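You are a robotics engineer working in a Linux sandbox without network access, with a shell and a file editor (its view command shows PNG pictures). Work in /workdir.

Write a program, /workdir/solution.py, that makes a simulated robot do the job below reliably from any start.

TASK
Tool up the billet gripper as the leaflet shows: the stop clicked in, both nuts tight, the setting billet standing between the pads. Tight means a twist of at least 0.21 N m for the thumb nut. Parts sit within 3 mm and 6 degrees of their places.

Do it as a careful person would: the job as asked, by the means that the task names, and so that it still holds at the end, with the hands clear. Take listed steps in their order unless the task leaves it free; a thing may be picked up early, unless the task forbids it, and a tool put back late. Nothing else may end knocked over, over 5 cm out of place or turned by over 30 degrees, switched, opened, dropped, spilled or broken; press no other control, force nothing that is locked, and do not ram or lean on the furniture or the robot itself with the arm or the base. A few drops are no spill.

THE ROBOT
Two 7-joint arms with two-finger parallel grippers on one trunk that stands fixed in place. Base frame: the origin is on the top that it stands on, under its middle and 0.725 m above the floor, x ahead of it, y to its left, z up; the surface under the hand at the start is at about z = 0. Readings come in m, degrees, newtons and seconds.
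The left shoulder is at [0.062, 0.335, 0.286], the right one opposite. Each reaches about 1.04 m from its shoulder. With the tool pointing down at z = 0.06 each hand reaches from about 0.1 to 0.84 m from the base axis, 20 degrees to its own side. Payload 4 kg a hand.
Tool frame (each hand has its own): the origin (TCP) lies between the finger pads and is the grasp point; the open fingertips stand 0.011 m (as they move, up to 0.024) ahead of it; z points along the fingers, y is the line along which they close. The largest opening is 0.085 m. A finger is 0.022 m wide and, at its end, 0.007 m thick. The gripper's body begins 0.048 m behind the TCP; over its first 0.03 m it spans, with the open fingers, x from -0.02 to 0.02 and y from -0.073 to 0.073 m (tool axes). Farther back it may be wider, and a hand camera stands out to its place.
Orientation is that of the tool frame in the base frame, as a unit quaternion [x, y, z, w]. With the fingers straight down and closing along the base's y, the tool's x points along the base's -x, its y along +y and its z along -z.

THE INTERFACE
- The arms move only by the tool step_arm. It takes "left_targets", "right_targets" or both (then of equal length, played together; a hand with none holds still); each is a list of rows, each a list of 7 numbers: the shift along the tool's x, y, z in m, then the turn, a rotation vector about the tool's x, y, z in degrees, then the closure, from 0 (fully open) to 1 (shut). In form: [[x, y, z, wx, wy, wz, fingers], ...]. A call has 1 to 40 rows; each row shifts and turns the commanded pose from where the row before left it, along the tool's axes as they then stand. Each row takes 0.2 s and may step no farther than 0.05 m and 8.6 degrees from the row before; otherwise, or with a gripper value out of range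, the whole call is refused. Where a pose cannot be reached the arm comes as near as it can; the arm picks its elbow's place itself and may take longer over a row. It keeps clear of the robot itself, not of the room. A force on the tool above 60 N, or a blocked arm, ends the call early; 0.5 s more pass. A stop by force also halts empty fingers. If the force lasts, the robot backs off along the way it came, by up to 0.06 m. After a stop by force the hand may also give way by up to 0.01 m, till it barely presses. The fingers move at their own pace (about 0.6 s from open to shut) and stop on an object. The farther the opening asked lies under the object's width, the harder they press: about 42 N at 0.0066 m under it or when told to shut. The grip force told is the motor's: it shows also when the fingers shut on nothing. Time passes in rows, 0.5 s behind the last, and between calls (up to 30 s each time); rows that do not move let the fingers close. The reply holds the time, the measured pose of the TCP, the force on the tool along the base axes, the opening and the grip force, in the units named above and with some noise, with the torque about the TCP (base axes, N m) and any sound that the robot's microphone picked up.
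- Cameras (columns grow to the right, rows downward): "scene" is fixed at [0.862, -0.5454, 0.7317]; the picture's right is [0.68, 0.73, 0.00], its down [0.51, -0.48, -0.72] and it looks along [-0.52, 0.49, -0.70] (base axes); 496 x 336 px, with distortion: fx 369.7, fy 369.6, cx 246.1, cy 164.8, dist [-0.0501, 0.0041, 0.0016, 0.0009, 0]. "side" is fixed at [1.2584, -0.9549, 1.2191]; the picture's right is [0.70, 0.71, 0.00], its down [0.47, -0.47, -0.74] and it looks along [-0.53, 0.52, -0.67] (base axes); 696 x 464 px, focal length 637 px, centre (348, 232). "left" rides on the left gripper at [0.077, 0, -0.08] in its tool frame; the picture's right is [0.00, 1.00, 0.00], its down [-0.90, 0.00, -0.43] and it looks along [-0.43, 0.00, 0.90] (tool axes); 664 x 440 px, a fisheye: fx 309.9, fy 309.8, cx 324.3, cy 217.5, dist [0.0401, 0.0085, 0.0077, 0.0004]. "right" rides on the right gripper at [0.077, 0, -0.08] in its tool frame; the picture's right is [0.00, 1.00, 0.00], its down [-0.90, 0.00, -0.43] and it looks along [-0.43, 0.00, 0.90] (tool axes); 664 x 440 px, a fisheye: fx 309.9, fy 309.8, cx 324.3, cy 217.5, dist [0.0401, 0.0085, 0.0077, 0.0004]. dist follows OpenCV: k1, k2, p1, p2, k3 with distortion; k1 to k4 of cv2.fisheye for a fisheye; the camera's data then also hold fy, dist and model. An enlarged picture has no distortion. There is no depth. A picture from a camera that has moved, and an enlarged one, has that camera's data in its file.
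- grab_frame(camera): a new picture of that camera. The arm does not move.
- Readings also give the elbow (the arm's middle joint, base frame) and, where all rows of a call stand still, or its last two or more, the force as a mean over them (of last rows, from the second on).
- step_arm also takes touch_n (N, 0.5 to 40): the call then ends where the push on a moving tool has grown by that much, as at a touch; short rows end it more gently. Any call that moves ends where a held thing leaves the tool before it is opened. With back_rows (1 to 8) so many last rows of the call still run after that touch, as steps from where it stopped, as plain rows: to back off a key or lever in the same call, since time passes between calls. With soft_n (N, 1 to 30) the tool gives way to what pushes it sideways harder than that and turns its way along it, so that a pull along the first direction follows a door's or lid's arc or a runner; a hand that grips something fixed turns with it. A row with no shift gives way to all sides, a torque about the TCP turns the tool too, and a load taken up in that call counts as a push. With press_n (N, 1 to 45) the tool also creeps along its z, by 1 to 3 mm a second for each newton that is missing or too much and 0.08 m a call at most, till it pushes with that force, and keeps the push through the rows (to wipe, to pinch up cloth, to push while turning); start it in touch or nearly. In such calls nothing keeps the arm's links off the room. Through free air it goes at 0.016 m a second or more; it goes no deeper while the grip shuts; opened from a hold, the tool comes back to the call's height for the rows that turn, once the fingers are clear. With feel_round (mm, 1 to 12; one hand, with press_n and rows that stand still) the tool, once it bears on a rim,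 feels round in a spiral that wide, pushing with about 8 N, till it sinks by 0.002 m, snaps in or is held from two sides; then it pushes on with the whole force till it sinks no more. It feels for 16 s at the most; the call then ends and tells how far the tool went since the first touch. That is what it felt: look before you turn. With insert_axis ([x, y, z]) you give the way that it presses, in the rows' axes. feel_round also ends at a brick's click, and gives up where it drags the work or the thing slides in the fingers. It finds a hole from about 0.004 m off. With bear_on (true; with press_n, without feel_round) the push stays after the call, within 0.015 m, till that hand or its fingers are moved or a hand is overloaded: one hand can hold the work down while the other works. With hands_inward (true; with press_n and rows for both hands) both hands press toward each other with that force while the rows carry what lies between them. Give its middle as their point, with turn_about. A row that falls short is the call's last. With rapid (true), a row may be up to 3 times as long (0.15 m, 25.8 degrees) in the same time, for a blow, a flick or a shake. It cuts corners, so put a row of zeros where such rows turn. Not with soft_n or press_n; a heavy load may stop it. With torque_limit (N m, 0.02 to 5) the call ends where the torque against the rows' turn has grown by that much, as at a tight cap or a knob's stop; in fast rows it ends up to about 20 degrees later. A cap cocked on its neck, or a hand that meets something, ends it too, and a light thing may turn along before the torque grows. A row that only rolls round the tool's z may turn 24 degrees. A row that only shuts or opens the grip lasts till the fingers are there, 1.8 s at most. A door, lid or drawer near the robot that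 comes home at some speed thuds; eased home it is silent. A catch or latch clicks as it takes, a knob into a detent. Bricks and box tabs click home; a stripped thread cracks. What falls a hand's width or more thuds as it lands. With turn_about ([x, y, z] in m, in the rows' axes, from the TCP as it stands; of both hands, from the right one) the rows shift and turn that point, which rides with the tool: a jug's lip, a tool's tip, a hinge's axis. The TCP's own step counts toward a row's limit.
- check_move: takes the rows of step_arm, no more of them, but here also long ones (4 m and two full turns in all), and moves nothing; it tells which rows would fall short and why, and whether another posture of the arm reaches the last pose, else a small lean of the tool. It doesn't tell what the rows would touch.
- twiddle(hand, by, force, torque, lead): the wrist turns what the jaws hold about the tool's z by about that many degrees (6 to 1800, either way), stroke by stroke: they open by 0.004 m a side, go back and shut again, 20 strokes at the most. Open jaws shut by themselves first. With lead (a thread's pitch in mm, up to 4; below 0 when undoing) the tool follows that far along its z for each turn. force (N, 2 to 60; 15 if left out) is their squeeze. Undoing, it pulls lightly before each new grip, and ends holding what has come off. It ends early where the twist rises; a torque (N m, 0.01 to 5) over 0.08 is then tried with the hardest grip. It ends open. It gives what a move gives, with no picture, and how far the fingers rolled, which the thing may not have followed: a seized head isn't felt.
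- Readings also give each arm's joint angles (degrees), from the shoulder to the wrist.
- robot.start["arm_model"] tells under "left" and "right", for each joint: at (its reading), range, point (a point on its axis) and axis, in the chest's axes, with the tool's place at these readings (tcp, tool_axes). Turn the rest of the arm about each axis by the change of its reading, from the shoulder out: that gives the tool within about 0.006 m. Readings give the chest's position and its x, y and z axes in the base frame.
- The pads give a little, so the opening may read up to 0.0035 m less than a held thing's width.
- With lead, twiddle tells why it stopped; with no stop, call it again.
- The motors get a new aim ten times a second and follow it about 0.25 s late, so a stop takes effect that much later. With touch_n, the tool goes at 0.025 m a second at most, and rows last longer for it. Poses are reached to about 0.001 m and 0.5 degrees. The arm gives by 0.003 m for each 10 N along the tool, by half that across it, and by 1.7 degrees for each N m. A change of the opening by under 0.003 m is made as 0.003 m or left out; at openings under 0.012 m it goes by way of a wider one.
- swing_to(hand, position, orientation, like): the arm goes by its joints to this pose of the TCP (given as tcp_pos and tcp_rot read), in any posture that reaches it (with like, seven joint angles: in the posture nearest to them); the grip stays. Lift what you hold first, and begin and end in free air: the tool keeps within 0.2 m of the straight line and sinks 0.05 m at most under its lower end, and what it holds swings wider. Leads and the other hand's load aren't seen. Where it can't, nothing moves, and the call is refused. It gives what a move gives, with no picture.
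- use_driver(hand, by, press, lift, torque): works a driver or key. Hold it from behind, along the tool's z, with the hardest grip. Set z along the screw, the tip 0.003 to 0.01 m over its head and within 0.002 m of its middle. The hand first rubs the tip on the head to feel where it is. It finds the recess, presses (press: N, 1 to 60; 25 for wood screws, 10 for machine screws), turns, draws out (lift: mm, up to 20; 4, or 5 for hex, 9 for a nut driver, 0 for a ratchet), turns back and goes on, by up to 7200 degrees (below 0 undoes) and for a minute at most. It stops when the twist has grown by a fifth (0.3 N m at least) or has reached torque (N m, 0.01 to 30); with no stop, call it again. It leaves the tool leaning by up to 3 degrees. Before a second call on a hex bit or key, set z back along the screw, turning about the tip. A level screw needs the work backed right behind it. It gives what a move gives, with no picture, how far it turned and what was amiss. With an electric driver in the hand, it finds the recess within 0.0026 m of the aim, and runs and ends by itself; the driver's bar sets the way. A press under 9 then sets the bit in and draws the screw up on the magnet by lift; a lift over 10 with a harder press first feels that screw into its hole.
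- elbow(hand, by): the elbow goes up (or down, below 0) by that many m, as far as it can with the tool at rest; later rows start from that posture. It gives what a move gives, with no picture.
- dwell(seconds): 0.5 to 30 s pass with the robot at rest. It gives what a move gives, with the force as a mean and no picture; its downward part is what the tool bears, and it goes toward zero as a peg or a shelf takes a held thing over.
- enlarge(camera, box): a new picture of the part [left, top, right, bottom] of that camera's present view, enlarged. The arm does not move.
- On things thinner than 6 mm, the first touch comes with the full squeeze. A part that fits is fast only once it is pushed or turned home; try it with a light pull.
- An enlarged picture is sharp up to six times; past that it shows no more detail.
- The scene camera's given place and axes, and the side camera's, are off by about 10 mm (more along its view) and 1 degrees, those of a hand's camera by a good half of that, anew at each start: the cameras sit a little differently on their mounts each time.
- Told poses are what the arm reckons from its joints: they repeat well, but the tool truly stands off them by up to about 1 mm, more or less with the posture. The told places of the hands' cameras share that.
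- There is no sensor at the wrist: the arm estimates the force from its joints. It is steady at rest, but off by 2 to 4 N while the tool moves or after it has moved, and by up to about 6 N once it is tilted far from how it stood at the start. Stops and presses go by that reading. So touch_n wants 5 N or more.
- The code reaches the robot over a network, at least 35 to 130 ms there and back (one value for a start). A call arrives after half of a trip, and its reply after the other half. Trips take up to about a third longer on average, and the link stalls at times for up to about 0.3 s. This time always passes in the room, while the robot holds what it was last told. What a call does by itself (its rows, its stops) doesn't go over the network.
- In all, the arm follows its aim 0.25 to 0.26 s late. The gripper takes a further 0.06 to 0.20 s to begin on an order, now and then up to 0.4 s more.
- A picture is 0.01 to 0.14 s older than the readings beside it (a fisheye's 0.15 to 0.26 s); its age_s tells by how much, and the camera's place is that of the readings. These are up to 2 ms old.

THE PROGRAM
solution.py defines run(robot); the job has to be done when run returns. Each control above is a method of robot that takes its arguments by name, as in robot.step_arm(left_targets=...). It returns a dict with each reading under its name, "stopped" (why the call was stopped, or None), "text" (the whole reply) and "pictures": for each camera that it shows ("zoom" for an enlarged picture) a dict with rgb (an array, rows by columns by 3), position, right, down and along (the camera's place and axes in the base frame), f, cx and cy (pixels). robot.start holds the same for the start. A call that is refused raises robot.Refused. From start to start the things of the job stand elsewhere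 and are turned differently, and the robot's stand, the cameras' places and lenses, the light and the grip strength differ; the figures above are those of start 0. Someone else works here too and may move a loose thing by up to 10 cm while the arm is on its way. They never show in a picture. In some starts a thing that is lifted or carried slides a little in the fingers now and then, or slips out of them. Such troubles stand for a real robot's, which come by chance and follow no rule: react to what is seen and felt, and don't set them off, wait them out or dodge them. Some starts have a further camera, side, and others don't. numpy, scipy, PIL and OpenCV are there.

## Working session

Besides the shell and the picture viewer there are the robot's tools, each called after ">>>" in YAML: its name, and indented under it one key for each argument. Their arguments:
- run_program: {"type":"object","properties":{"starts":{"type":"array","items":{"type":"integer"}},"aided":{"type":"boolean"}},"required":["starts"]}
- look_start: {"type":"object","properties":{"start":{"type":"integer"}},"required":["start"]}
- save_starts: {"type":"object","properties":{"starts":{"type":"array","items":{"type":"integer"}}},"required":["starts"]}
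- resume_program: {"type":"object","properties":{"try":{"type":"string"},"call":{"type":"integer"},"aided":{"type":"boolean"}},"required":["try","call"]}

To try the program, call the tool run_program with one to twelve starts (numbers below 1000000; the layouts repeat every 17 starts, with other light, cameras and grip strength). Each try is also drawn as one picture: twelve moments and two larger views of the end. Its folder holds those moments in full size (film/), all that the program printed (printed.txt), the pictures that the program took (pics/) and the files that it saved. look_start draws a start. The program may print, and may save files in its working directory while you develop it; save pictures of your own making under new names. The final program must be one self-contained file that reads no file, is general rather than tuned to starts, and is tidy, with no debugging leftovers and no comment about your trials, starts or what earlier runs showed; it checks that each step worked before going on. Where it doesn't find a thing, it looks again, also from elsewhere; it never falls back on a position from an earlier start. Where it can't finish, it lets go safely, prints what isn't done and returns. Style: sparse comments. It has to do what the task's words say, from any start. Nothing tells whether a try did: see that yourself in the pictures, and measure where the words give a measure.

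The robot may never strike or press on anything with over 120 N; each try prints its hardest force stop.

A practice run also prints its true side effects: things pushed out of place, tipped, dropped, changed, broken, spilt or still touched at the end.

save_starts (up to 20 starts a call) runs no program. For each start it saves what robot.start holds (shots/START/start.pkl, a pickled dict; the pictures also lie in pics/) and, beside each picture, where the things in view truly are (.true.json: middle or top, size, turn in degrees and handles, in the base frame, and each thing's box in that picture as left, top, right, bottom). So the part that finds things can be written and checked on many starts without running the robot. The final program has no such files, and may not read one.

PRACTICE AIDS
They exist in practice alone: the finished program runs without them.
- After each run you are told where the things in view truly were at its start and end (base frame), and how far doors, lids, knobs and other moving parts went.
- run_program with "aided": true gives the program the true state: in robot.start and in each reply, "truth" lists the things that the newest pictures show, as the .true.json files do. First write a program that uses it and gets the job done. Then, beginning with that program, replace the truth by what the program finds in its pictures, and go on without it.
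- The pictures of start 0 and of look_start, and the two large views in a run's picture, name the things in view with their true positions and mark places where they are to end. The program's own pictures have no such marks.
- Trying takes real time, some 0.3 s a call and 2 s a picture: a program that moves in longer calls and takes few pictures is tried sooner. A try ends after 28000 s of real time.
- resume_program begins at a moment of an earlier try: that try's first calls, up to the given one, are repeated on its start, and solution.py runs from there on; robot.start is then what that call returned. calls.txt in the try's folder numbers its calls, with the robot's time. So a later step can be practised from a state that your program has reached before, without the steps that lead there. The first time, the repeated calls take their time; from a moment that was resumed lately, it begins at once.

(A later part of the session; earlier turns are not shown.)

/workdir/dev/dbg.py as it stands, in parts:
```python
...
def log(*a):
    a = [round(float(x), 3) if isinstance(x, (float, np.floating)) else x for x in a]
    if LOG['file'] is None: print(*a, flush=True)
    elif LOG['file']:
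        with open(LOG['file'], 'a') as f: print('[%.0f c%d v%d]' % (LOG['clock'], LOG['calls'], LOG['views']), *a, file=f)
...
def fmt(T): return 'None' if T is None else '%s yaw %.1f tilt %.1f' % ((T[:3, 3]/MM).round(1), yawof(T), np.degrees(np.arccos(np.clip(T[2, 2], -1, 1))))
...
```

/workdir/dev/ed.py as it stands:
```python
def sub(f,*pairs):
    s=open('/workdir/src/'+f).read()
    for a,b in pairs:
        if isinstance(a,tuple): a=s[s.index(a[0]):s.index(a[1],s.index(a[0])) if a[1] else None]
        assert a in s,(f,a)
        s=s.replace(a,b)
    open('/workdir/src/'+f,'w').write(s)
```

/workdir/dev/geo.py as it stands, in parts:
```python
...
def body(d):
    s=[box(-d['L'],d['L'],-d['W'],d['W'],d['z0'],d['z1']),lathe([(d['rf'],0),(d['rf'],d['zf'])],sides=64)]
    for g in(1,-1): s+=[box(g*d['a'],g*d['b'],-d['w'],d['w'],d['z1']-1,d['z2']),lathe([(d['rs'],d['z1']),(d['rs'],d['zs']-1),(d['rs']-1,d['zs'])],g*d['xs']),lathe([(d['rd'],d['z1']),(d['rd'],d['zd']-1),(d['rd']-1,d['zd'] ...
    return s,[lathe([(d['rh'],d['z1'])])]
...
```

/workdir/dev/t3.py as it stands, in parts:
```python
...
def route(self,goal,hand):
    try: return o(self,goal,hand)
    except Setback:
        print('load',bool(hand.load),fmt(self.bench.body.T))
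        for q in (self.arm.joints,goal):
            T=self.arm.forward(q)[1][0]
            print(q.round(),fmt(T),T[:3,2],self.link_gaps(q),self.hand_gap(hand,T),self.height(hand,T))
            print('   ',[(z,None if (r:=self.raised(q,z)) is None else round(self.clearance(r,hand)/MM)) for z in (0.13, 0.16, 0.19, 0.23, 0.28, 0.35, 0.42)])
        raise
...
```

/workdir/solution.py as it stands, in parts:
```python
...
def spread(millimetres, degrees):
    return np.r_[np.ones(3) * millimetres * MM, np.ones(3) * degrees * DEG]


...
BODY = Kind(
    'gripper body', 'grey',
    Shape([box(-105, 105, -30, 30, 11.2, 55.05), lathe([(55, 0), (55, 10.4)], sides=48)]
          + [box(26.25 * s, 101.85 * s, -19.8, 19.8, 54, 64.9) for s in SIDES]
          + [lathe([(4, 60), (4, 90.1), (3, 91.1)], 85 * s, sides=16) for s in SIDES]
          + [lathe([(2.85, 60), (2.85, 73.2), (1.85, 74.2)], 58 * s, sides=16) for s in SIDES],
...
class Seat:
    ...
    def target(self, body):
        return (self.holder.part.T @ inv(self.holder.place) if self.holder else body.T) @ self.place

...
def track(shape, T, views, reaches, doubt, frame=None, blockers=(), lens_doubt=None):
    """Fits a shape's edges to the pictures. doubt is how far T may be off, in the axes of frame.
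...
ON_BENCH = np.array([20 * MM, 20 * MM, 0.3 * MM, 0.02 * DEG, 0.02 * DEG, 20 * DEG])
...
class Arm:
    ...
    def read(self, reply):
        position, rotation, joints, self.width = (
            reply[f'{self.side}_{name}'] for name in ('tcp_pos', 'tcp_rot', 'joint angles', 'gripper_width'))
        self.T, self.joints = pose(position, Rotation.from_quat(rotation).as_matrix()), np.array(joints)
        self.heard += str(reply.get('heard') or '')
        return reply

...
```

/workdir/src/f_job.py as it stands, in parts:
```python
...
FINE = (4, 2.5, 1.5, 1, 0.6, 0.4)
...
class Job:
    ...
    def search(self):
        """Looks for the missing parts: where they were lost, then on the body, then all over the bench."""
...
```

```bash
cd /workdir; cat dev/build.py; cat dev/dbg.py | head -50; grep -n "#dbg" src/*.py | cut -c1-220
```

```text
import glob,sys,re
final='final' in sys.argv
src=''.join(open(f).read() for f in sorted(glob.glob('/workdir/src/[a-z]_*.py')))
if final:
    src=''.join(l for l in src.splitlines(True) if not l.rstrip().endswith('#dbg'))
else:
    src+=open('/workdir/dev/dbg.py').read()
    for f in sys.argv[1:]:
        if f.endswith('.py'): src+='\n'+open(f).read()
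open('/workdir/dev/sol.py' if 'lib' in sys.argv else '/workdir/solution.py','w').write(src)

import time, pickle
np.set_printoptions(precision=2, suppress=True, linewidth=220)
LOG = {'file': 'log.txt', 'clock': 0}
def log(*a):
    a = [round(float(x), 3) if isinstance(x, (float, np.floating)) else x for x in a]
    if LOG['file'] is None: print(*a, flush=True)
    elif LOG['file']:
        with open(LOG['file'], 'a') as f: print('[%.0f c%d v%d]' % (LOG['clock'], LOG['calls'], LOG['views']), *a, file=f)
def draw(view, items):
    im = view.picture['rgb'].copy()
    for shape, T in items:
        P = apply(T, shape.points[shape.edges_seen(apply(inv(T), view.eye))])
        for u in view.project(P[view.sees(P)]): cv2.circle(im, (int(u[0]*16), int(u[1]*16)), 8, (255, 0, 0), -1, cv2.LINE_AA, 4)
    return im
def yawof(T): return float(np.degrees(np.arctan2(T[1, 0], T[0, 0])))
def fmt(T): return 'None' if T is None else '%s yaw %.1f tilt %.1f' % ((T[:3, 3]/MM).round(1), yawof(T), np.degrees(np.arccos(np.clip(T[2, 2], -1, 1))))
def fo(v): return (v/spread(1, 1)).round(2)
LOG.update(calls=0, views=0)
def log_reply(arm, rep):
    LOG['clock'] = rep['clock']
    extra = [l for l in rep['text'].split('\n') if not l.startswith(('clock', 'left_', 'right_', 'chest', 'right joints', 'left joints'))]
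    s = arm.side
    if LOG['file']:
        with open('moves.txt', 'a') as f:
            print(LOG['calls'], rep['clock'], LOG.get('last'), s[0], fmt(arm.T), 'F', rep[s+'_wrist_force'], 'Mz', rep[s+'_ft_torque'][2], 'w', rep[s+'_gripper_width'], rep[s+'_gripper_force'], arm.joints.round(), extra, file=f)
    if extra and LOG['calls'] and not all('changed by as much' in l for l in extra): log('   reply', LOG.get('last'), extra)
def state_of(job):
    b = job.bench
    return dict(T=[t.T for t in [b.body, b.leaflet, b.tray] + b.parts], mounted=[p.mounted for p in b.parts], low=b.low, high=b.high, wall=b.wall,
                mount=job.lens.mount, tint=job.lens.tint, seats=[(s.part and b.parts.index(s.part), s.done) for s in job.seats],
                load=job.load and b.parts.index(job.load), held=job.held, grip=job.grip and dict(vars(job.grip)))
def set_state(job, d):
    b = job.bench
    for t, T in zip([b.body, b.leaflet, b.tray] + b.parts, d['T']): t.T = T
    for p, m in zip(b.parts, d['mounted']): p.mounted = m
    b.low, b.high, b.wall, job.lens.mount, job.lens.tint = d['low'], d['high'], d['wall'], d['mount'], d['tint']
    for s, (i, done) in zip(job.seats, d['seats']): s.part, s.done = None if i is None else b.parts[i], done
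    job.load, job.held, job.grip = None if d['load'] is None else b.parts[d['load']], d['held'], d['grip'] and Grip(**d['grip'])
def log_view(job, picture):
    LOG['views'] += 1
    with open('views.pkl', 'ab') as f:
        pickle.dump(dict(n=LOG['views'], call=LOG['calls'], clock=LOG['clock'], picture={k: v for k, v in picture.items() if k != 'rgb'}, T=job.arm.T, joints=job.arm.joints, idle=job.idle.joints, width=job.arm.width, state=state_of(job), truth=LOG.get('truth')), f)
def log_state(job, seat):
    log('=== STEP', seat.kind.name, 'call', LOG['calls'], 'view', LOG['views'])
    with open('states.pkl', 'ab') as f: pickle.dump((LOG['calls'], state_of(job)), f)
def restore(job):
    if 'state' in LOG: set_state(job, pickle.loads(LOG['state'])); job.survey = lambda: None
class watched:
    def __init__(self, robot): self._r = robot
src/c_vision.py:338:            log('body', along, T[:3, 3] / MM, score)  #dbg
src/c_vision.py:359:        log('leaflet', T[:3, 3] / MM, [round(f[1], 2) for f in fits], self.low, self.high)  #dbg
src/c_vision.py:400:                log('gone', part.kind.name, fmt(part.T), share)  #dbg
src/c_vision.py:408:            log(kind.name, [(T[:2, 3].round(3).tolist(), round(float(s), 2)) for T, s in fits if s > 0.3])  #dbg
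src/c_vision.py:442:                if fits: log('stray', kind.name, near / MM, merit.max(), fmt(best_fit(fits)[0]), best_fit(fits)[1])  #dbg
src/d_arm.py:47:        log_reply(self, reply)  #dbg
src/d_arm.py:104:            log('swing refused', refusal, self.joints, joints)  #dbg
src/d_arm.py:208:                log('route', len(nodes), margin, heights[path].round(2), nodes[1].round())  #dbg
src/f_job.py:32:        log_view(self, picture)  #dbg
src/f_job.py:40:                log('no view', setback)  #dbg
src/f_job.py:80:        log('calibrated', fmt(body.T), score, fo(offset(np.eye(4), self.lens.mount)))  #dbg
src/f_job.py:122:        log('confirm', kind.name, fmt(T), score, fo(offset(pick.part, T)))  #dbg
src/f_job.py:130:            log('  other', fmt(T), [round(f[1], 2) for f in fits])  #dbg
src/f_job.py:149:        log('at part', fo(offset(tool, arm.T)))  #dbg
src/f_job.py:182:        log('load', kind.name, score, fo(offset(self.held, inv(tool) @ T)))  #dbg
src/f_job.py:216:                log('DRAG', part.kind.name, fmt(pick.tool), pick.grip.width, shift / MM)  #dbg
src/f_job.py:240:            log('pick', part.kind.name, fmt(pick.tool), pick.cost, pick.joints[0].round(), 'put', put and fmt(put.tool))  #dbg
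src/f_job.py:253:        log('body seen', score, fo(offset(body.T, T)))  #dbg
src/f_job.py:270:        log('  mounted', part.kind.name, score, fo(offset(target, T)))  #dbg
src/f_job.py:278:        log('  brought', (self.load.T[:3, 3] - point) / MM, bool(stopped))  #dbg
src/f_job.py:313:            log('inserted', attempt, fo(offset(target, part.T)))  #dbg
src/f_job.py:330:                log('inspect', seat.kind.name, fo(error))  #dbg
src/f_job.py:442:            log_state(self, seat)  #dbg
src/f_job.py:446:                log('SETBACK', setback)  #dbg
src/f_job.py:447:                if LOG.get('strict'): raise  #dbg
src/f_job.py:455:            if seat.done: continue  #dbg
src/f_job.py:461:    robot = watched(robot)  #dbg
src/f_job.py:463:    restore(job)  #dbg
```

```bash
cd /workdir; cat > dev/lint.py <<'EOF'
import ast, sys, collections
src = open(sys.argv[1]).read()
tree = ast.parse(src)
loads = collections.Counter(n.id for n in ast.walk(tree) if isinstance(n, ast.Name) and isinstance(n.ctx, ast.Load))
attrs = collections.Counter(n.attr for n in ast.walk(tree) if isinstance(n, ast.Attribute) and isinstance(n.ctx, ast.Load))
for n in tree.body:
    names = []
    if isinstance(n, (ast.Import, ast.ImportFrom)):
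        names = [a.asname or a.name for a in n.names]
    elif isinstance(n, (ast.FunctionDef, ast.ClassDef)):
        names = [n.name]
    elif isinstance(n, ast.Assign):
        names = [x.id for t in n.targets for x in ast.walk(t) if isinstance(x, ast.Name)]
    for name in names:
        if not loads[name] and name != 'run':
            print('unused global', name)
    if isinstance(n, ast.ClassDef):
        for m in n.body:
            if isinstance(m, ast.FunctionDef) and not m.name.startswith('__') and not attrs[m.name]:
                print('unused method', n.name, m.name)
            if isinstance(m, ast.AnnAssign) and not attrs[m.target.id]:
                print('unused field', n.name, m.target.id)
for n in ast.walk(tree):
    if isinstance(n, ast.Attribute) and isinstance(n.ctx, ast.Store) and not attrs[n.attr]:
        print('attr never read', n.attr, n.lineno)
    if isinstance(n, ast.FunctionDef):
        used = {x.id for x in ast.walk(n) if isinstance(x, ast.Name) and isinstance(x.ctx, ast.Load)}
        stored = {x.id for x in ast.walk(n) if isinstance(x, ast.Name) and isinstance(x.ctx, ast.Store)}
        stored |= {x.name for x in ast.walk(n) if isinstance(x, ast.ExceptHandler) and x.name}
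        stored |= {a.arg for a in n.args.args}
        for name in stored - used - {'_'}:
            print('unused local', n.name, name, n.lineno)
print('longest line', max(map(len, src.splitlines())), 'lines', len(src.splitlines()))
EOF
python3 dev/lint.py solution.py; grep -n "#" solution.py | cut -c1-160; grep -n "print\|open(\|pickle\|truth" solution.py
```

```text
unused local look_from setback 1253
unused local survey score 1278
unused local persist setback 1645
longest line 136 lines 1668
20:# ---------------------------------------------------------------- poses
76:# ---------------------------------------------------------------- shapes
160:# ---------------------------------------------------------------- the things of the job (mm)
168:    middle: float = 0.0           # height at which its colour is looked for
169:    period: float = 360           # turn about its own axis after which it looks the same; 0 if round
170:    reversible: bool = False      # looks the same upside down
171:    downs: tuple = ()             # (side it can rest on, regrips from there to upright), upright first
172:    holds: tuple = ()             # (middle, closing axis, width, depth of the fingertips, use)
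213:    failed: list = field(default_factory=list)    # tool poses at which it could not be gripped
291:    place: np.ndarray        # on the body
292:    entry: float             # how far above its place the part meets its guide
293:    holder: 'Seat' = None    # the seat of the part that it slides into
294:    proud: float = 0.0       # how far above its place it stands until it is pressed or screwed home
341:# ---------------------------------------------------------------- seeing
781:# ---------------------------------------------------------------- the arms
1012:# ---------------------------------------------------------------- choosing grips
1014:PLAY = 11 * MM    # by how much the jaws open beyond a part
1019:    tool: np.ndarray      # in the part's frame
1036:    joints: np.ndarray    # at these three poses
1222:# ---------------------------------------------------------------- the job
1233:TIGHT, FIRM = 0.21, 0.45    # N m: the twist that a nut must bear, and the one it is given if the grip allows
1666:        print(f'Stopped: {setback}. Not done:', ', '.join(seat.kind.name for seat in job.seats if not seat.done))
1668:        print('The gripper is tooled up', *job.doubts, sep='; ')
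```

```bash
cd /workdir; grep -n "setback\|body.T, score" src/f_job.py; sed -n 34,44p src/f_job.py; sed -n 436,470p src/f_job.py; cat dev/ed.py; sed -n 50,90p dev/dbg.py; cat dev/brief.sh
```

```text
39:            except Setback as setback:
40:                log('no view', setback)  #dbg
79:        body.T, score = track(BODY.shape, body.T, views + close_ups, FINE, ON_BENCH / 4, lens_doubt=spread(2, 0.3))
445:            except (Setback, self.robot.Refused) as setback:
446:                log('SETBACK', setback)  #dbg
466:    except (Setback, robot.Refused) as setback:
467:        print(f'Stopped: {setback}. Not done:', ', '.join(seat.kind.name for seat in job.seats if not seat.done))

    def look_from(self, poses, close=False):
        for T in poses:
            try:
                self.pilot.travel(T)
            except Setback as setback:
                log('no view', setback)  #dbg
                continue
            yield self.look(close)

    def lookouts(self, point, distance):
            else:
                load.lose()
        self.clear_hand()

    def persist(self, seat):
        for tries_left in reversed(range(10)):
            log_state(self, seat)  #dbg
            try:
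                return self.mount(seat)
            except (Setback, self.robot.Refused) as setback:
                log('SETBACK', setback)  #dbg
                if LOG.get('strict'): raise  #dbg
                self.recover(seat)
                if not tries_left:
                    raise

    def work(self):
        self.survey()
        for seat in self.seats:
            if seat.done: continue  #dbg
            self.persist(seat)
        self.clear_hand()


def run(robot):
    robot = watched(robot)  #dbg
    job = Job(robot)
    restore(job)  #dbg
    try:
        job.work()
    except (Setback, robot.Refused) as setback:
        print(f'Stopped: {setback}. Not done:', ', '.join(seat.kind.name for seat in job.seats if not seat.done))
    else:
        print('The gripper is tooled up', *job.doubts, sep='; ')
def sub(f,*pairs):
    s=open('/workdir/src/'+f).read()
    for a,b in pairs:
        if isinstance(a,tuple): a=s[s.index(a[0]):s.index(a[1],s.index(a[0])) if a[1] else None]
        assert a in s,(f,a)
        s=s.replace(a,b)
    open('/workdir/src/'+f,'w').write(s)
    def __init__(self, robot): self._r = robot
    def __getattr__(self, name):
        v = getattr(self._r, name)
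        if name in ('start', 'Refused'): return v
        def call(**k):
            LOG['calls'] += 1
            LOG['last'] = name + ''.join(' %s=%s' % (a, b) for a, b in k.items() if isinstance(b, (int, float)))
            rep = v(**k)
            if rep.get('truth'): LOG['truth'] = rep['truth']['things'] if isinstance(rep['truth'], dict) else rep['truth']
            return rep
        return call
_search = Job.search
def _search2(job):
    lost = job.bench.missing(); _search(job)
    for p in lost: log('FOUND', p.kind.name, fmt(p.T), 'centre', None if p.T is None else p.centre / MM, 'truth', [(t.get('centre'), t.get('tilt')) for t in LOG.get('truth') or [] if t.get('name') == p.kind.name])
Job.search = _search2
grep -E "${2:-SETBACK|FORCED|FOUND|pick |gone|other|no view|refused}" /workdir/runs/$1/log.txt | sed -E 's/ +/ /g; s/gripper //; s/setting //; s/\[[-0-9. ]*\] put/put/; s/ put None//; s/stopped \(right hand\): //; s/; the commanded.*//' | cut -c1-190
```

```bash
cd /workdir/dev; python3 - <<'EOF'
from ed import sub
sub('f_job.py',
 ("""            except Setback as setback:
                log('no view', setback)  #dbg
""", """            except Setback:
                log('no view', sys.exc_info()[1])  #dbg
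"""),
 ("body.T, score = track(BODY.shape, body.T, views + close_ups, FINE, ON_BENCH / 4, lens_doubt=spread(2, 0.3))",
  "body.T = track(BODY.shape, body.T, views + close_ups, FINE, ON_BENCH / 4, lens_doubt=spread(2, 0.3))[0]"),
 ("log('calibrated', fmt(body.T), score, ", "log('calibrated', fmt(body.T), "),
 ("""            except (Setback, self.robot.Refused) as setback:
                log('SETBACK', setback)  #dbg
""", """            except (Setback, self.robot.Refused):
                log('SETBACK', sys.exc_info()[1])  #dbg
"""))
EOF
sed -i 's/^import time, pickle/import sys, time, pickle/' dbg.py
cd ..; python3 dev/build.py final; python3 dev/lint.py solution.py; python3 dev/build.py; python3 -c "import ast;ast.parse(open('solution.py').read())"; rm -rf dev/src_v4; cp -r src dev/src_v4
```

```text
longest line 136 lines 1668
```

>>> run_program:
  starts: [100,101,102,103,104,105,106,107,108,109,110,111]

```text
start 100: the program ran to its end; ended at 1048 s after 337 calls; force stops 0; side effects: none; picture: runs/023_start100/film.png
truly, at the start (base frame, m): gripper finger middle [0.467, 0.019, 0.026], turned 162.0 degrees; jaw pad middle [0.35, -0.203, 0.027], turned 25.0 degrees; gripper finger middle [0.626, -0.028, 0.026], turned 54.0 degrees; jaw pad middle [0.549, -0.045, 0.027], turned -23.0 degrees; setting billet middle [0.728, -0.068, 0.04], turned 68.0 degrees; thumb nut middle [0.17, 0.035, 0.009], turned -110.0 degrees; thumb nut middle [0.573, -0.235, 0.009], turned 86.0 degrees; end stop middle [0.104, -0.035, 0.015], turned 31.0 degrees; leaflet middle [0.443, 0.2, 0.133], turned 7.0 degrees
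truly, at the end (base frame, m): gripper finger middle [0.463, -0.068, 0.091], turned 0.0 degrees; jaw pad middle [0.375, -0.068, 0.104], turned 180.0 degrees; gripper finger middle [0.338, -0.068, 0.091], turned 180.0 degrees; jaw pad middle [0.425, -0.068, 0.104], turned 1.0 degrees; setting billet middle [0.399, -0.069, 0.113], turned 0.0 degrees; thumb nut middle [0.485, -0.068, 0.085], turned -174.0 degrees; thumb nut middle [0.315, -0.068, 0.085], turned -33.0 degrees; end stop middle [0.4, -0.068, 0.058], turned 61.0 degrees; leaflet middle [0.443, 0.2, 0.133], turned 7.0 degrees
The gripper is tooled up

start 101: the program ran to its end; ended at 933 s after 306 calls; force stops 0; side effects: none; picture: runs/023_start101/film.png
truly, at the start (base frame, m): gripper finger middle [0.474, 0.048, 0.026], turned -111.0 degrees; jaw pad middle [0.362, 0.006, 0.027], turned -162.0 degrees; gripper finger middle [0.557, 0.058, 0.026], turned -72.0 degrees; jaw pad middle [0.649, 0.002, 0.027], turned 108.0 degrees; setting billet middle [0.723, 0.029, 0.04], turned -4.0 degrees; thumb nut middle [0.354, -0.066, 0.009], turned 106.0 degrees; thumb nut middle [0.628, -0.2, 0.009], turned 97.0 degrees; end stop middle [0.273, -0.215, 0.015], turned 127.0 degrees; leaflet middle [0.491, 0.267, 0.133], turned -10.0 degrees
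truly, at the end (base frame, m): gripper finger middle [0.562, -0.068, 0.091], turned 0.0 degrees; jaw pad middle [0.525, -0.069, 0.104], turned 0.0 degrees; gripper finger middle [0.437, -0.068, 0.091], turned -180.0 degrees; jaw pad middle [0.475, -0.068, 0.104], turned -180.0 degrees; setting billet middle [0.5, -0.068, 0.113], turned 0.0 degrees; thumb nut middle [0.415, -0.068, 0.085], turned 88.0 degrees; thumb nut middle [0.585, -0.068, 0.085], turned 95.0 degrees; end stop middle [0.5, -0.068, 0.058], turned 111.0 degrees; leaflet middle [0.491, 0.267, 0.133], turned -10.0 degrees
The gripper is tooled up

start 102: the program ran to its end; ended at 964 s after 313 calls; force stops 0; side effects: none; picture: runs/023_start102/film.png
truly, at the start (base frame, m): gripper finger middle [0.32, -0.137, 0.026], turned -145.0 degrees; jaw pad middle [0.266, -0.043, 0.027], turned 171.0 degrees; gripper finger middle [0.626, -0.021, 0.026], turned 73.0 degrees; jaw pad middle [0.536, -0.056, 0.027], turned 171.0 degrees; setting billet middle [0.736, -0.151, 0.04], turned -142.0 degrees; thumb nut middle [0.244, -0.157, 0.009], turned 54.0 degrees; thumb nut middle [0.492, -0.14, 0.009], turned 124.0 degrees; end stop middle [0.117, -0.154, 0.015], turned 69.0 degrees; leaflet middle [0.501, 0.25, 0.133], turned -16.0 degrees
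truly, at the end (base frame, m): gripper finger middle [0.463, -0.068, 0.091], turned 0.0 degrees; jaw pad middle [0.376, -0.068, 0.104], turned 180.0 degrees; gripper finger middle [0.338, -0.068, 0.091], turned -180.0 degrees; jaw pad middle [0.425, -0.068, 0.104], turned 0.0 degrees; setting billet middle [0.4, -0.068, 0.113], turned 180.0 degrees; thumb nut middle [0.315, -0.068, 0.085], turned -58.0 degrees; thumb nut middle [0.485, -0.068, 0.085], turned 54.0 degrees; end stop middle [0.4, -0.068, 0.058], turned 163.0 degrees; leaflet middle [0.501, 0.25, 0.133], turned -16.0 degrees
The gripper is tooled up

start 103: the program ran to its end; ended at 1032 s after 342 calls; force stops 0; side effects: none; picture: runs/023_start103/film.png
truly, at the start (base frame, m): gripper finger middle [0.271, -0.254, 0.026], turned -12.0 degrees; jaw pad middle [0.269, -0.083, 0.027], turned 101.0 degrees; gripper finger middle [0.641, -0.279, 0.026], turned -13.0 degrees; jaw pad middle [0.447, -0.188, 0.027], turned -106.0 degrees; setting billet middle [0.664, 0.041, 0.04], turned 10.0 degrees; thumb nut middle [0.192, -0.121, 0.009], turned 73.0 degrees; thumb nut middle [0.561, -0.127, 0.009], turned 60.0 degrees; end stop middle [0.22, -0.178, 0.015], turned -102.0 degrees; leaflet middle [0.39, 0.158, 0.133], turned -6.0 degrees
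truly, at the end (base frame, m): gripper finger middle [0.337, -0.068, 0.091], turned -179.0 degrees; jaw pad middle [0.375, -0.068, 0.104], turned 179.0 degrees; gripper finger middle [0.462, -0.067, 0.091], turned 0.0 degrees; jaw pad middle [0.425, -0.067, 0.104], turned 0.0 degrees; setting billet middle [0.4, -0.069, 0.113], turned -90.0 degrees; thumb nut middle [0.315, -0.068, 0.085], turned -86.0 degrees; thumb nut middle [0.485, -0.068, 0.085], turned -97.0 degrees; end stop middle [0.4, -0.068, 0.058], turned -3.0 degrees; leaflet middle [0.39, 0.158, 0.133], turned -6.0 degrees
The gripper is tooled up

start 104: the program ran to its end; ended at 1004 s after 316 calls; force stops 0; side effects: none; picture: runs/023_start104/film.png
truly, at the start (base frame, m): gripper finger middle [0.247, -0.101, 0.026], turned -172.0 degrees; jaw pad middle [0.086, 0.114, 0.027], turned 146.0 degrees; gripper finger middle [0.367, -0.208, 0.026], turned -132.0 degrees; jaw pad middle [0.12, -0.039, 0.027], turned 8.0 degrees; setting billet middle [0.215, -0.23, 0.04], turned -94.0 degrees; thumb nut middle [0.262, 0.231, 0.009], turned 10.0 degrees; thumb nut middle [0.158, -0.152, 0.009], turned 146.0 degrees; end stop middle [0.342, 0.272, 0.015], turned 23.0 degrees; leaflet middle [0.547, 0.081, 0.133], turned -69.0 degrees; leaflet middle [0.559, -0.75, 0.133], turned -90.0 degrees; red scrap tray middle [0.268, -0.5, 0.015], turned -90.0 degrees
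truly, at the end (base frame, m): gripper finger middle [0.232, -0.013, 0.091], turned -90.0 degrees; jaw pad middle [0.231, 0.025, 0.104], turned -90.0 degrees; gripper finger middle [0.232, 0.112, 0.091], turned 90.0 degrees; jaw pad middle [0.232, 0.075, 0.104], turned 90.0 degrees; setting billet middle [0.232, 0.051, 0.113], turned -180.0 degrees; thumb nut middle [0.232, 0.135, 0.085], turned 132.0 degrees; thumb nut middle [0.232, -0.035, 0.085], turned -4.0 degrees; end stop middle [0.232, 0.05, 0.058], turned 72.0 degrees; leaflet middle [0.547, 0.081, 0.133], turned -69.0 degrees
The gripper is tooled up

start 105: the program ran to its end; ended at 965 s after 318 calls; force stops 0; side effects: none; picture: runs/023_start105/film.png
truly, at the start (base frame, m): gripper finger middle [0.578, -0.163, 0.026], turned 6.0 degrees; jaw pad middle [0.349, 0.001, 0.027], turned -171.0 degrees; gripper finger middle [0.691, 0.079, 0.026], turned 144.0 degrees; jaw pad middle [0.64, -0.23, 0.027], turned 6.0 degrees; setting billet middle [0.695, -0.18, 0.04], turned -64.0 degrees; thumb nut middle [0.357, -0.065, 0.009], turned 73.0 degrees; thumb nut middle [0.618, -0.016, 0.009], turned 76.0 degrees; end stop middle [0.236, -0.213, 0.015], turned 70.0 degrees; leaflet middle [0.48, 0.258, 0.133], turned 8.0 degrees
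truly, at the end (base frame, m): gripper finger middle [0.563, -0.067, 0.091], turned 0.0 degrees; jaw pad middle [0.475, -0.068, 0.104], turned 180.0 degrees; gripper finger middle [0.438, -0.068, 0.091], turned 180.0 degrees; jaw pad middle [0.525, -0.068, 0.104], turned 0.0 degrees; setting billet middle [0.5, -0.069, 0.113], turned -90.0 degrees; thumb nut middle [0.415, -0.068, 0.085], turned 46.0 degrees; thumb nut middle [0.585, -0.068, 0.085], turned -10.0 degrees; end stop middle [0.5, -0.068, 0.058], turned 55.0 degrees; leaflet middle [0.48, 0.258, 0.133], turned 8.0 degrees
The gripper is tooled up

start 106: the program ran to its end; ended at 1040 s after 347 calls; force stops 0; side effects: none; picture: runs/023_start106/film.png
truly, at the start (base frame, m): gripper finger middle [0.214, 0.168, 0.026], turned 76.0 degrees; jaw pad middle [0.093, 0.074, 0.027], turned 161.0 degrees; gripper finger middle [0.282, -0.149, 0.026], turned 107.0 degrees; jaw pad middle [0.09, -0.131, 0.027], turned -104.0 degrees; setting billet middle [0.266, -0.328, 0.04], turned -115.0 degrees; thumb nut middle [0.004, 0.198, 0.009], turned -112.0 degrees; thumb nut middle [0.21, -0.197, 0.009], turned -30.0 degrees; end stop middle [0.241, 0.273, 0.015], turned 10.0 degrees; leaflet middle [0.476, -0.054, 0.133], turned -97.0 degrees
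truly, at the end (base frame, m): gripper finger middle [0.182, -0.062, 0.091], turned -90.0 degrees; jaw pad middle [0.182, -0.025, 0.104], turned -90.0 degrees; gripper finger middle [0.182, 0.062, 0.091], turned 90.0 degrees; jaw pad middle [0.181, 0.024, 0.104], turned 90.0 degrees; setting billet middle [0.182, 0.0, 0.113], turned 0.0 degrees; thumb nut middle [0.182, 0.085, 0.085], turned -180.0 degrees; thumb nut middle [0.182, -0.085, 0.085], turned -38.0 degrees; end stop middle [0.182, 0.0, 0.058], turned 12.0 degrees; leaflet middle [0.476, -0.054, 0.133], turned -97.0 degrees
The gripper is tooled up

start 107: the program ran to its end; ended at 1005 s after 334 calls; force stops 0; side effects: none; picture: runs/023_start107/film.png
truly, at the start (base frame, m): gripper finger middle [0.25, -0.192, 0.026], turned 162.0 degrees; jaw pad middle [0.533, -0.189, 0.027], turned 24.0 degrees; gripper finger middle [0.825, -0.004, 0.026], turned -94.0 degrees; jaw pad middle [0.637, -0.054, 0.027], turned -4.0 degrees; setting billet middle [0.743, -0.157, 0.04], turned -33.0 degrees; thumb nut middle [0.377, -0.072, 0.009], turned 117.0 degrees; thumb nut middle [0.635, -0.124, 0.009], turned -115.0 degrees; end stop middle [0.179, -0.069, 0.015], turned 65.0 degrees; leaflet middle [0.482, 0.135, 0.133], turned 6.0 degrees
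truly, at the end (base frame, m): gripper finger middle [0.437, -0.068, 0.091], turned 180.0 degrees; jaw pad middle [0.475, -0.068, 0.104], turned -180.0 degrees; gripper finger middle [0.563, -0.067, 0.091], turned 1.0 degrees; jaw pad middle [0.525, -0.068, 0.104], turned 1.0 degrees; setting billet middle [0.499, -0.068, 0.113], turned -89.0 degrees; thumb nut middle [0.585, -0.068, 0.085], turned -55.0 degrees; thumb nut middle [0.415, -0.068, 0.085], turned 118.0 degrees; end stop middle [0.5, -0.068, 0.058], turned 31.0 degrees; leaflet middle [0.482, 0.135, 0.133], turned 6.0 degrees
The gripper is tooled up

start 108: the program ran to its end; ended at 995 s after 331 calls; force stops 0; side effects: none; picture: runs/023_start108/film.png
truly, at the start (base frame, m): gripper finger middle [0.348, 0.001, 0.026], turned -121.0 degrees; jaw pad middle [0.361, -0.094, 0.027], turned 35.0 degrees; gripper finger middle [0.581, -0.179, 0.026], turned -168.0 degrees; jaw pad middle [0.657, -0.21, 0.027], turned -9.0 degrees; setting billet middle [0.805, -0.052, 0.04], turned -3.0 degrees; thumb nut middle [0.267, -0.182, 0.009], turned 56.0 degrees; thumb nut middle [0.665, -0.047, 0.009], turned -157.0 degrees; end stop middle [0.203, -0.168, 0.015], turned 138.0 degrees; leaflet middle [0.505, 0.268, 0.133], turned -6.0 degrees
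truly, at the end (base frame, m): gripper finger middle [0.562, -0.068, 0.091], turned 0.0 degrees; jaw pad middle [0.476, -0.069, 0.104], turned 180.0 degrees; gripper finger middle [0.438, -0.068, 0.091], turned 180.0 degrees; jaw pad middle [0.525, -0.068, 0.104], turned 0.0 degrees; setting billet middle [0.5, -0.069, 0.113], turned 0.0 degrees; thumb nut middle [0.415, -0.068, 0.085], turned 162.0 degrees; thumb nut middle [0.585, -0.068, 0.085], turned -101.0 degrees; end stop middle [0.5, -0.068, 0.058], turned 97.0 degrees; leaflet middle [0.505, 0.268, 0.133], turned -6.0 degrees
The gripper is tooled up

start 109: the program ran to its end; ended at 943 s after 289 calls; force stops 0; side effects: none; picture: runs/023_start109/film.png
truly, at the start (base frame, m): gripper finger middle [0.31, 0.079, 0.026], turned 22.0 degrees; jaw pad middle [0.319, -0.026, 0.027], turned -160.0 degrees; gripper finger middle [0.462, -0.188, 0.026], turned -69.0 degrees; jaw pad middle [0.578, 0.021, 0.027], turned -24.0 degrees; setting billet middle [0.794, -0.179, 0.04], turned -32.0 degrees; thumb nut middle [0.312, -0.116, 0.009], turned 125.0 degrees; thumb nut middle [0.717, -0.198, 0.009], turned -6.0 degrees; end stop middle [0.173, -0.121, 0.015], turned 151.0 degrees; leaflet middle [0.555, 0.242, 0.133], turned 2.0 degrees
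truly, at the end (base frame, m): gripper finger middle [0.438, -0.067, 0.091], turned -180.0 degrees; jaw pad middle [0.525, -0.067, 0.104], turned 0.0 degrees; gripper finger middle [0.562, -0.067, 0.091], turned 0.0 degrees; jaw pad middle [0.475, -0.067, 0.104], turned -180.0 degrees; setting billet middle [0.5, -0.069, 0.113], turned 0.0 degrees; thumb nut middle [0.415, -0.068, 0.085], turned 84.0 degrees; thumb nut middle [0.585, -0.068, 0.085], turned -14.0 degrees; end stop middle [0.5, -0.068, 0.058], turned 108.0 degrees; leaflet middle [0.555, 0.242, 0.133], turned 2.0 degrees
The gripper is tooled up

start 110: the program ran to its end; ended at 913 s after 296 calls; force stops 0; side effects: none; picture: runs/023_start110/film.png
truly, at the start (base frame, m): gripper finger middle [0.182, -0.026, 0.026], turned -9.0 degrees; jaw pad middle [0.444, -0.118, 0.027], turned 95.0 degrees; gripper finger middle [0.543, 0.054, 0.026], turned 122.0 degrees; jaw pad middle [0.558, -0.228, 0.027], turned -34.0 degrees; setting billet middle [0.725, -0.032, 0.04], turned 21.0 degrees; thumb nut middle [0.379, -0.137, 0.009], turned 97.0 degrees; thumb nut middle [0.719, -0.244, 0.009], turned -20.0 degrees; end stop middle [0.301, -0.142, 0.015], turned 100.0 degrees; leaflet middle [0.509, 0.242, 0.133], turned 8.0 degrees
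truly, at the end (base frame, m): gripper finger middle [0.438, -0.068, 0.091], turned 180.0 degrees; jaw pad middle [0.525, -0.069, 0.104], turned 0.0 degrees; gripper finger middle [0.563, -0.068, 0.091], turned 0.0 degrees; jaw pad middle [0.476, -0.068, 0.104], turned 180.0 degrees; setting billet middle [0.5, -0.068, 0.113], turned 0.0 degrees; thumb nut middle [0.585, -0.068, 0.085], turned -134.0 degrees; thumb nut middle [0.415, -0.068, 0.085], turned -13.0 degrees; end stop middle [0.5, -0.068, 0.058], turned 95.0 degrees; leaflet middle [0.509, 0.242, 0.133], turned 8.0 degrees
The gripper is tooled up

start 111: the program ran to its end; ended at 887 s after 285 calls; force stops 0; side effects: none; picture: runs/023_start111/film.png
truly, at the start (base frame, m): gripper finger middle [0.492, -0.254, 0.026], turned 91.0 degrees; jaw pad middle [0.324, -0.057, 0.027], turned 171.0 degrees; gripper finger middle [0.614, 0.013, 0.026], turned 48.0 degrees; jaw pad middle [0.598, -0.161, 0.027], turned 17.0 degrees; setting billet middle [0.795, -0.092, 0.04], turned -22.0 degrees; thumb nut middle [0.261, -0.149, 0.009], turned 114.0 degrees; thumb nut middle [0.712, -0.038, 0.009], turned 111.0 degrees; end stop middle [0.251, 0.041, 0.015], turned 112.0 degrees; leaflet middle [0.43, 0.257, 0.133], turned -16.0 degrees
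truly, at the end (base frame, m): gripper finger middle [0.438, -0.067, 0.091], turned -179.0 degrees; jaw pad middle [0.476, -0.067, 0.104], turned -180.0 degrees; gripper finger middle [0.563, -0.068, 0.091], turned 0.0 degrees; jaw pad middle [0.525, -0.068, 0.104], turned 0.0 degrees; setting billet middle [0.5, -0.068, 0.113], turned 0.0 degrees; thumb nut middle [0.585, -0.068, 0.085], turned 24.0 degrees; thumb nut middle [0.415, -0.068, 0.085], turned 101.0 degrees; end stop middle [0.5, -0.068, 0.058], turned 86.0 degrees; leaflet middle [0.43, 0.257, 0.133], turned -16.0 degrees
The gripper is tooled up
```

```bash
cd /workdir; grep -l leant runs/023*/moves.txt; for s in $(seq 100 111); do echo "== $s: snap $(grep -c snap runs/023_start$s/log.txt) thud $(grep -c thud runs/023_start$s/log.txt)"; sh dev/brief.sh 023_start$s "SETBACK|FOUND|DRAG|gone|no view|refused" | cut -c1-150; done; cat runs/023_start100/printed.txt
```

```text
== 100: snap 1 thud 0
[303 c151 v31] SETBACK the thumb nut is not in the jaws
[334 c165 v34] FOUND thumb nut [73.8 41. -0.2] yaw 0.7 tilt 0.0 centre [73.82 40.98 8.26] truth []
== 101: snap 1 thud 0
== 102: snap 1 thud 0
== 103: snap 1 thud 0
[524 c177 v34] SETBACK a swing was stopped: the held thing left the tool
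[560 c194 v38] FOUND thumb nut [ 194.5 -122.7 -0.5] yaw -2.3 tilt 2.3 centre [ 194.65 -122.97 8. ] truth []
== 104: snap 1 thud 1
[124 c46 v12] SETBACK a swing was stopped: the held thing left the tool
[152 c60 v15] FOUND end stop [312.8 122.2 -0.3] yaw -1.5 tilt 0.0 centre [312.76 122.22 14.67] truth []
== 105: snap 1 thud 0
[178 c82 v21] FOUND finger [ 515.7 -159.9 0. ] yaw -178.1 tilt 0.0 centre [ 515.65 -159.85 26.01] truth []
== 106: snap 1 thud 1
[162 c81 v18] SETBACK the finger is not in the jaws
[189 c95 v21] FOUND finger [307. -66.4 -0.4] yaw -56.0 tilt 0.0 centre [307. -66.42 25.63] truth []
[253 c133 v28] SETBACK a swing was stopped: the held thing left the tool
[279 c147 v31] FOUND finger [216.3 165.8 -0.6] yaw -105.5 tilt 0.0 centre [216.27 165.76 25.37] truth []
== 107: snap 1 thud 0
[113 c43 v12] SETBACK the end stop is not in the jaws
[143 c57 v15] FOUND end stop [ 134.8 -139.9 -0.1] yaw 5.4 tilt 0.0 centre [ 134.83 -139.89 14.9 ] truth []
== 108: snap 1 thud 0
[510 c173 v34] SETBACK the thumb nut is not in the jaws
[545 c190 v38] FOUND thumb nut [ 266.5 -182.3 -0.8] yaw -172.5 tilt 4.1 centre [ 266.9 -182.8 7.7] truth []
== 109: snap 1 thud 0
== 110: snap 1 thud 0
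== 111: snap 1 thud 0
The gripper is tooled up
```

```bash
cd /workdir; for s in $(seq 100 111); do echo -n "$s: "; grep "reply twiddle" runs/023_start$s/log.txt | python3 -c "
import sys,re
out=[]
for l in sys.stdin:
    by=re.search(r'by=(\d+)',l).group(1); r=re.search(r'fingers rolled: ([-0-9.]+)',l)
    out.append(('' if by=='800' else 'f')+(r.group(1).split('.')[0] if r else '?')+('T' if 'torque asked' in l else ('S' if 'stopped' in l else '')))
print(' '.join(out))"; done; grep "reply twiddle" runs/023_start100/log.txt | head -6 | cut -c1-330
```

```text
100: 800 740 630T f1T f1T f1T 800 800 576T f11T f1T f30
101: 800 800 531T f30 f30 f30 800 800 552T f30 f30 f30
102: 800 740 630T f1T f30 f30 800 800 542T f1T f30 f30
103: 800 800 542T f30 f1T f30 800 740 630T f30 f1T f30
104: 800 800 542T f30 f30 f1T 800 740 631T f30 f30 f30
105: 800 800 570T f1T f30 f1T 800 800 551T f30 f1T f30
106: 800 800 571T f30 f2T f30 800 800 552T f1T f1T f30
107: 800 800 551T f30 f30 f30 800 800 532T f30 f30 f30
108: 800 800 570T f30 f30 f30 800 800 552T f30 f30 f30
109: 800 800 570T f30 f1T f17T 800 800 552T f1T f30 f30
110: 800 800 552T f30 f30 f30 800 800 571T f30 f30 f30
111: 800 800 551T f30 f30 f30 800 800 571T f30 f30 f30
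[451 c199 v39]    reply twiddle by=800 lead=1.25 torque=0.21 force=15 ['fingers rolled: 800.0', 'strokes: 6']
[511 c201 v39]    reply twiddle by=800 lead=1.25 torque=0.21 force=15 ['fingers rolled: 740.0', 'strokes: 5']
[577 c203 v39]    reply twiddle by=800 lead=1.25 torque=0.21 force=15 ['fingers rolled: 630.0', 'strokes: 6', 'stopped: the twist at the wrist rose to the torque asked for']
[590 c204 v39]    reply twiddle by=30 lead=1.25 torque=0.45 force=60 ['fingers rolled: 1.0', 'strokes: 2', 'stopped: the twist at the wrist rose to the torque asked for']
[603 c205 v39]    reply twiddle by=30 lead=1.25 torque=0.45 force=60 ['fingers rolled: 1.0', 'strokes: 2', 'stopped: the twist at the wrist rose to the torque asked for']
[616 c206 v39]    reply twiddle by=30 lead=1.25 torque=0.45 force=60 ['fingers rolled: 1.0', 'strokes: 2', 'stopped: the twist at the wrist rose to the torque asked for']
```

```bash
cd /workdir; cat dev/nutturn.py; cat dev/e7.py | head -60; ls runs/023_start100
```

```text
"""Tool yaw summed over the time a nut is held before it is screwed."""
import re,sys
for d in sys.argv[1:]:
    held=False;tot=0;out=[];first=None
    for l in open(f'/workdir/runs/{d}/moves.txt'):
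        m=re.search(r' r \[(.*?)\] yaw (\S+) .* w (\S+) (\S+) ',l)
        if not m: continue
        yaw,w,f=map(float,m.groups()[1:]);h=f>8 and .027<w<.031
        if h and held: tot+=(yaw-last+180)%360-180
        if h and first is None: first=m.group(1).split()[:2]
        held,last=h,yaw
        if h: F=f
        if 'twiddle' in l and first: out.append((first,round(tot,1),F));tot=0;first=None
    print(d,out)
def run(robot):
    arm = Arm(robot, 'right'); LOG['file'] = ''
    def nut():
        t = robot.grab_frame(camera='right')['truth']
        t = t['things'] if isinstance(t, dict) else t
        t = [x for x in t if x['name'] == 'thumb nut' and norm(np.array(x['centre'][:2]) - arm.T[:2, 3]) < .02]
        return (t[0]['yaw'], t[0]['centre'][2]) if t else None
    def tw(by, torque, force):
        y = yawof(arm.T)
        r = arm.read(robot.twiddle(hand='right', by=by, lead=1.25, torque=torque, force=force))
        print(by, torque, force, '->', r['fingers rolled'], r['strokes'], bool(r['stopped']), 'dyaw %.1f' % (y - yawof(arm.T)), nut(), arm.heard)
    print('start', nut()); arm.closure = .5
    for a in [(40, .4, 60), (40, .45, 60), (40, .45, 60), (40, .5, 60), (40, .6, 60), (60, .7, 60), (60, 1, 60), (120, 2, 60), (120, 2, 60)]:
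        tw(*a)
    arm.move(arm.T @ pose(-UP * .06))
calls.txt
film
film.png
log.txt
moves.txt
pics
printed.txt
solution.py
states.pkl
views.pkl
```

View /workdir/runs/023_start106/film.png

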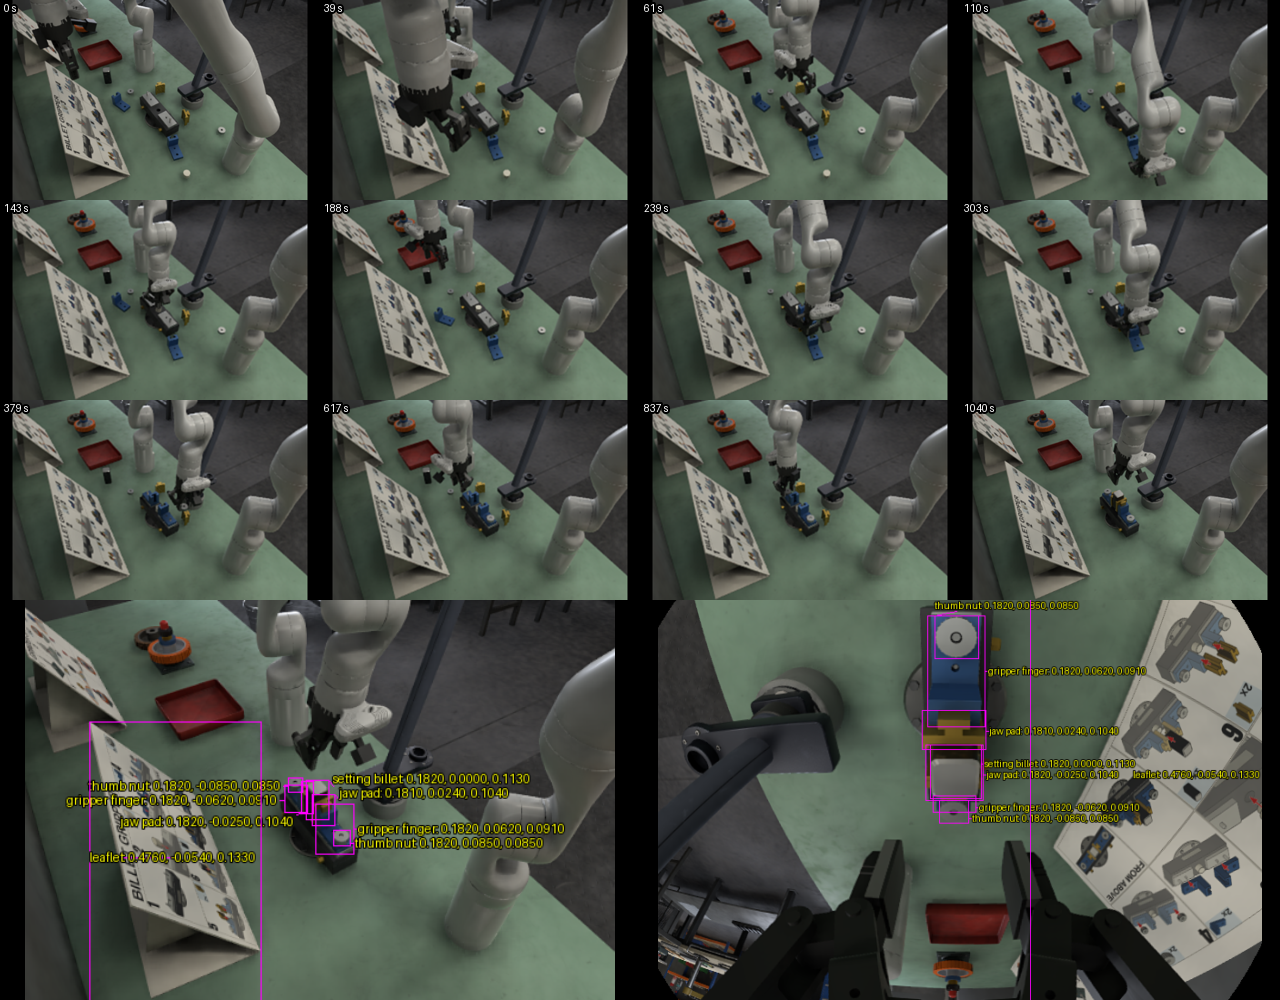

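```bash
cd /workdir; python3 - <<'EOF'
import subprocess
D={100:[((170,35),-110,-174),((573,-235),86,-33)],101:[((354,-66),106,88),((628,-200),97,95)],102:[((244,-157),54,-58),((492,-140),124,54)],
103:[((192,-121),73,-86),((561,-127),60,-97)],104:[((262,231),10,132),((158,-152),146,-4)],105:[((357,-65),73,46),((618,-16),76,-10)],
106:[((4,198),-112,-180),((210,-197),-30,-38)],107:[((377,-72),117,-55),((635,-124),-115,118)],108:[((267,-182),56,162),((665,-47),-157,-101)],
109:[((312,-116),125,84),((717,-198),-6,-14)],110:[((379,-137),97,-134),((719,-244),-20,-13)],111:[((261,-149),114,24),((712,-38),111,101)]}
for s,n in D.items():
    o=eval(subprocess.check_output(['python3','dev/nutturn.py',f'023_start{s}'],text=True).split(' ',1)[1])
    r=[]
    for first,tot,F in o:
        p=[float(x) for x in first]; c=min(n,key=lambda e:(e[0][0]-p[0])**2+(e[0][1]-p[1])**2)
        r.append((round((c[1]+tot-c[2]+180)%360-180),F,round(((c[0][0]-p[0])**2+(c[0][1]-p[1])**2)**.5)))
    print(s,r)
EOF
```

```text
100 [(26, 43.8, 6), (34, 44.1, 88)]
101 [(19, 20.7, 4), (19, 20.6, 4)]
102 [(23, 37.1, 4), (25, 36.8, 5)]
103 [(25, 36.8, 4), (26, 37.1, 4)]
104 [(26, 42.2, 5), (27, 41.6, 4)]
105 [(26, 35.6, 5), (26, 35.6, 5)]
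106 [(22, 31.6, 2), (24, 31.3, 5)]
107 [(21, 26.6, 6), (20, 26.3, 4)]
108 [(19, 27.9, 5), (21, 28.1, 5)]
109 [(26, 37.5, 1), (26, 37.8, 1)]
110 [(22, 25.8, 2), (23, 25.8, 5)]
111 [(19, 22.1, 1), (19, 21.9, 4)]
```

```bash
cd /workdir; python3 dev/build.py final; python3 dev/lint.py solution.py; grep -c "log(\|#dbg\|pickle\|open(" solution.py; python3 -c "import solution; print(solution.run)"; rm -rf __pycache__; md5sum solution.py; cp solution.py dev/solution_v4_final.py
```

```text
longest line 136 lines 1668
1
<function run at 0x7feb53825a80>
a63b509927b494eb5387de55c141572c  solution.py
```

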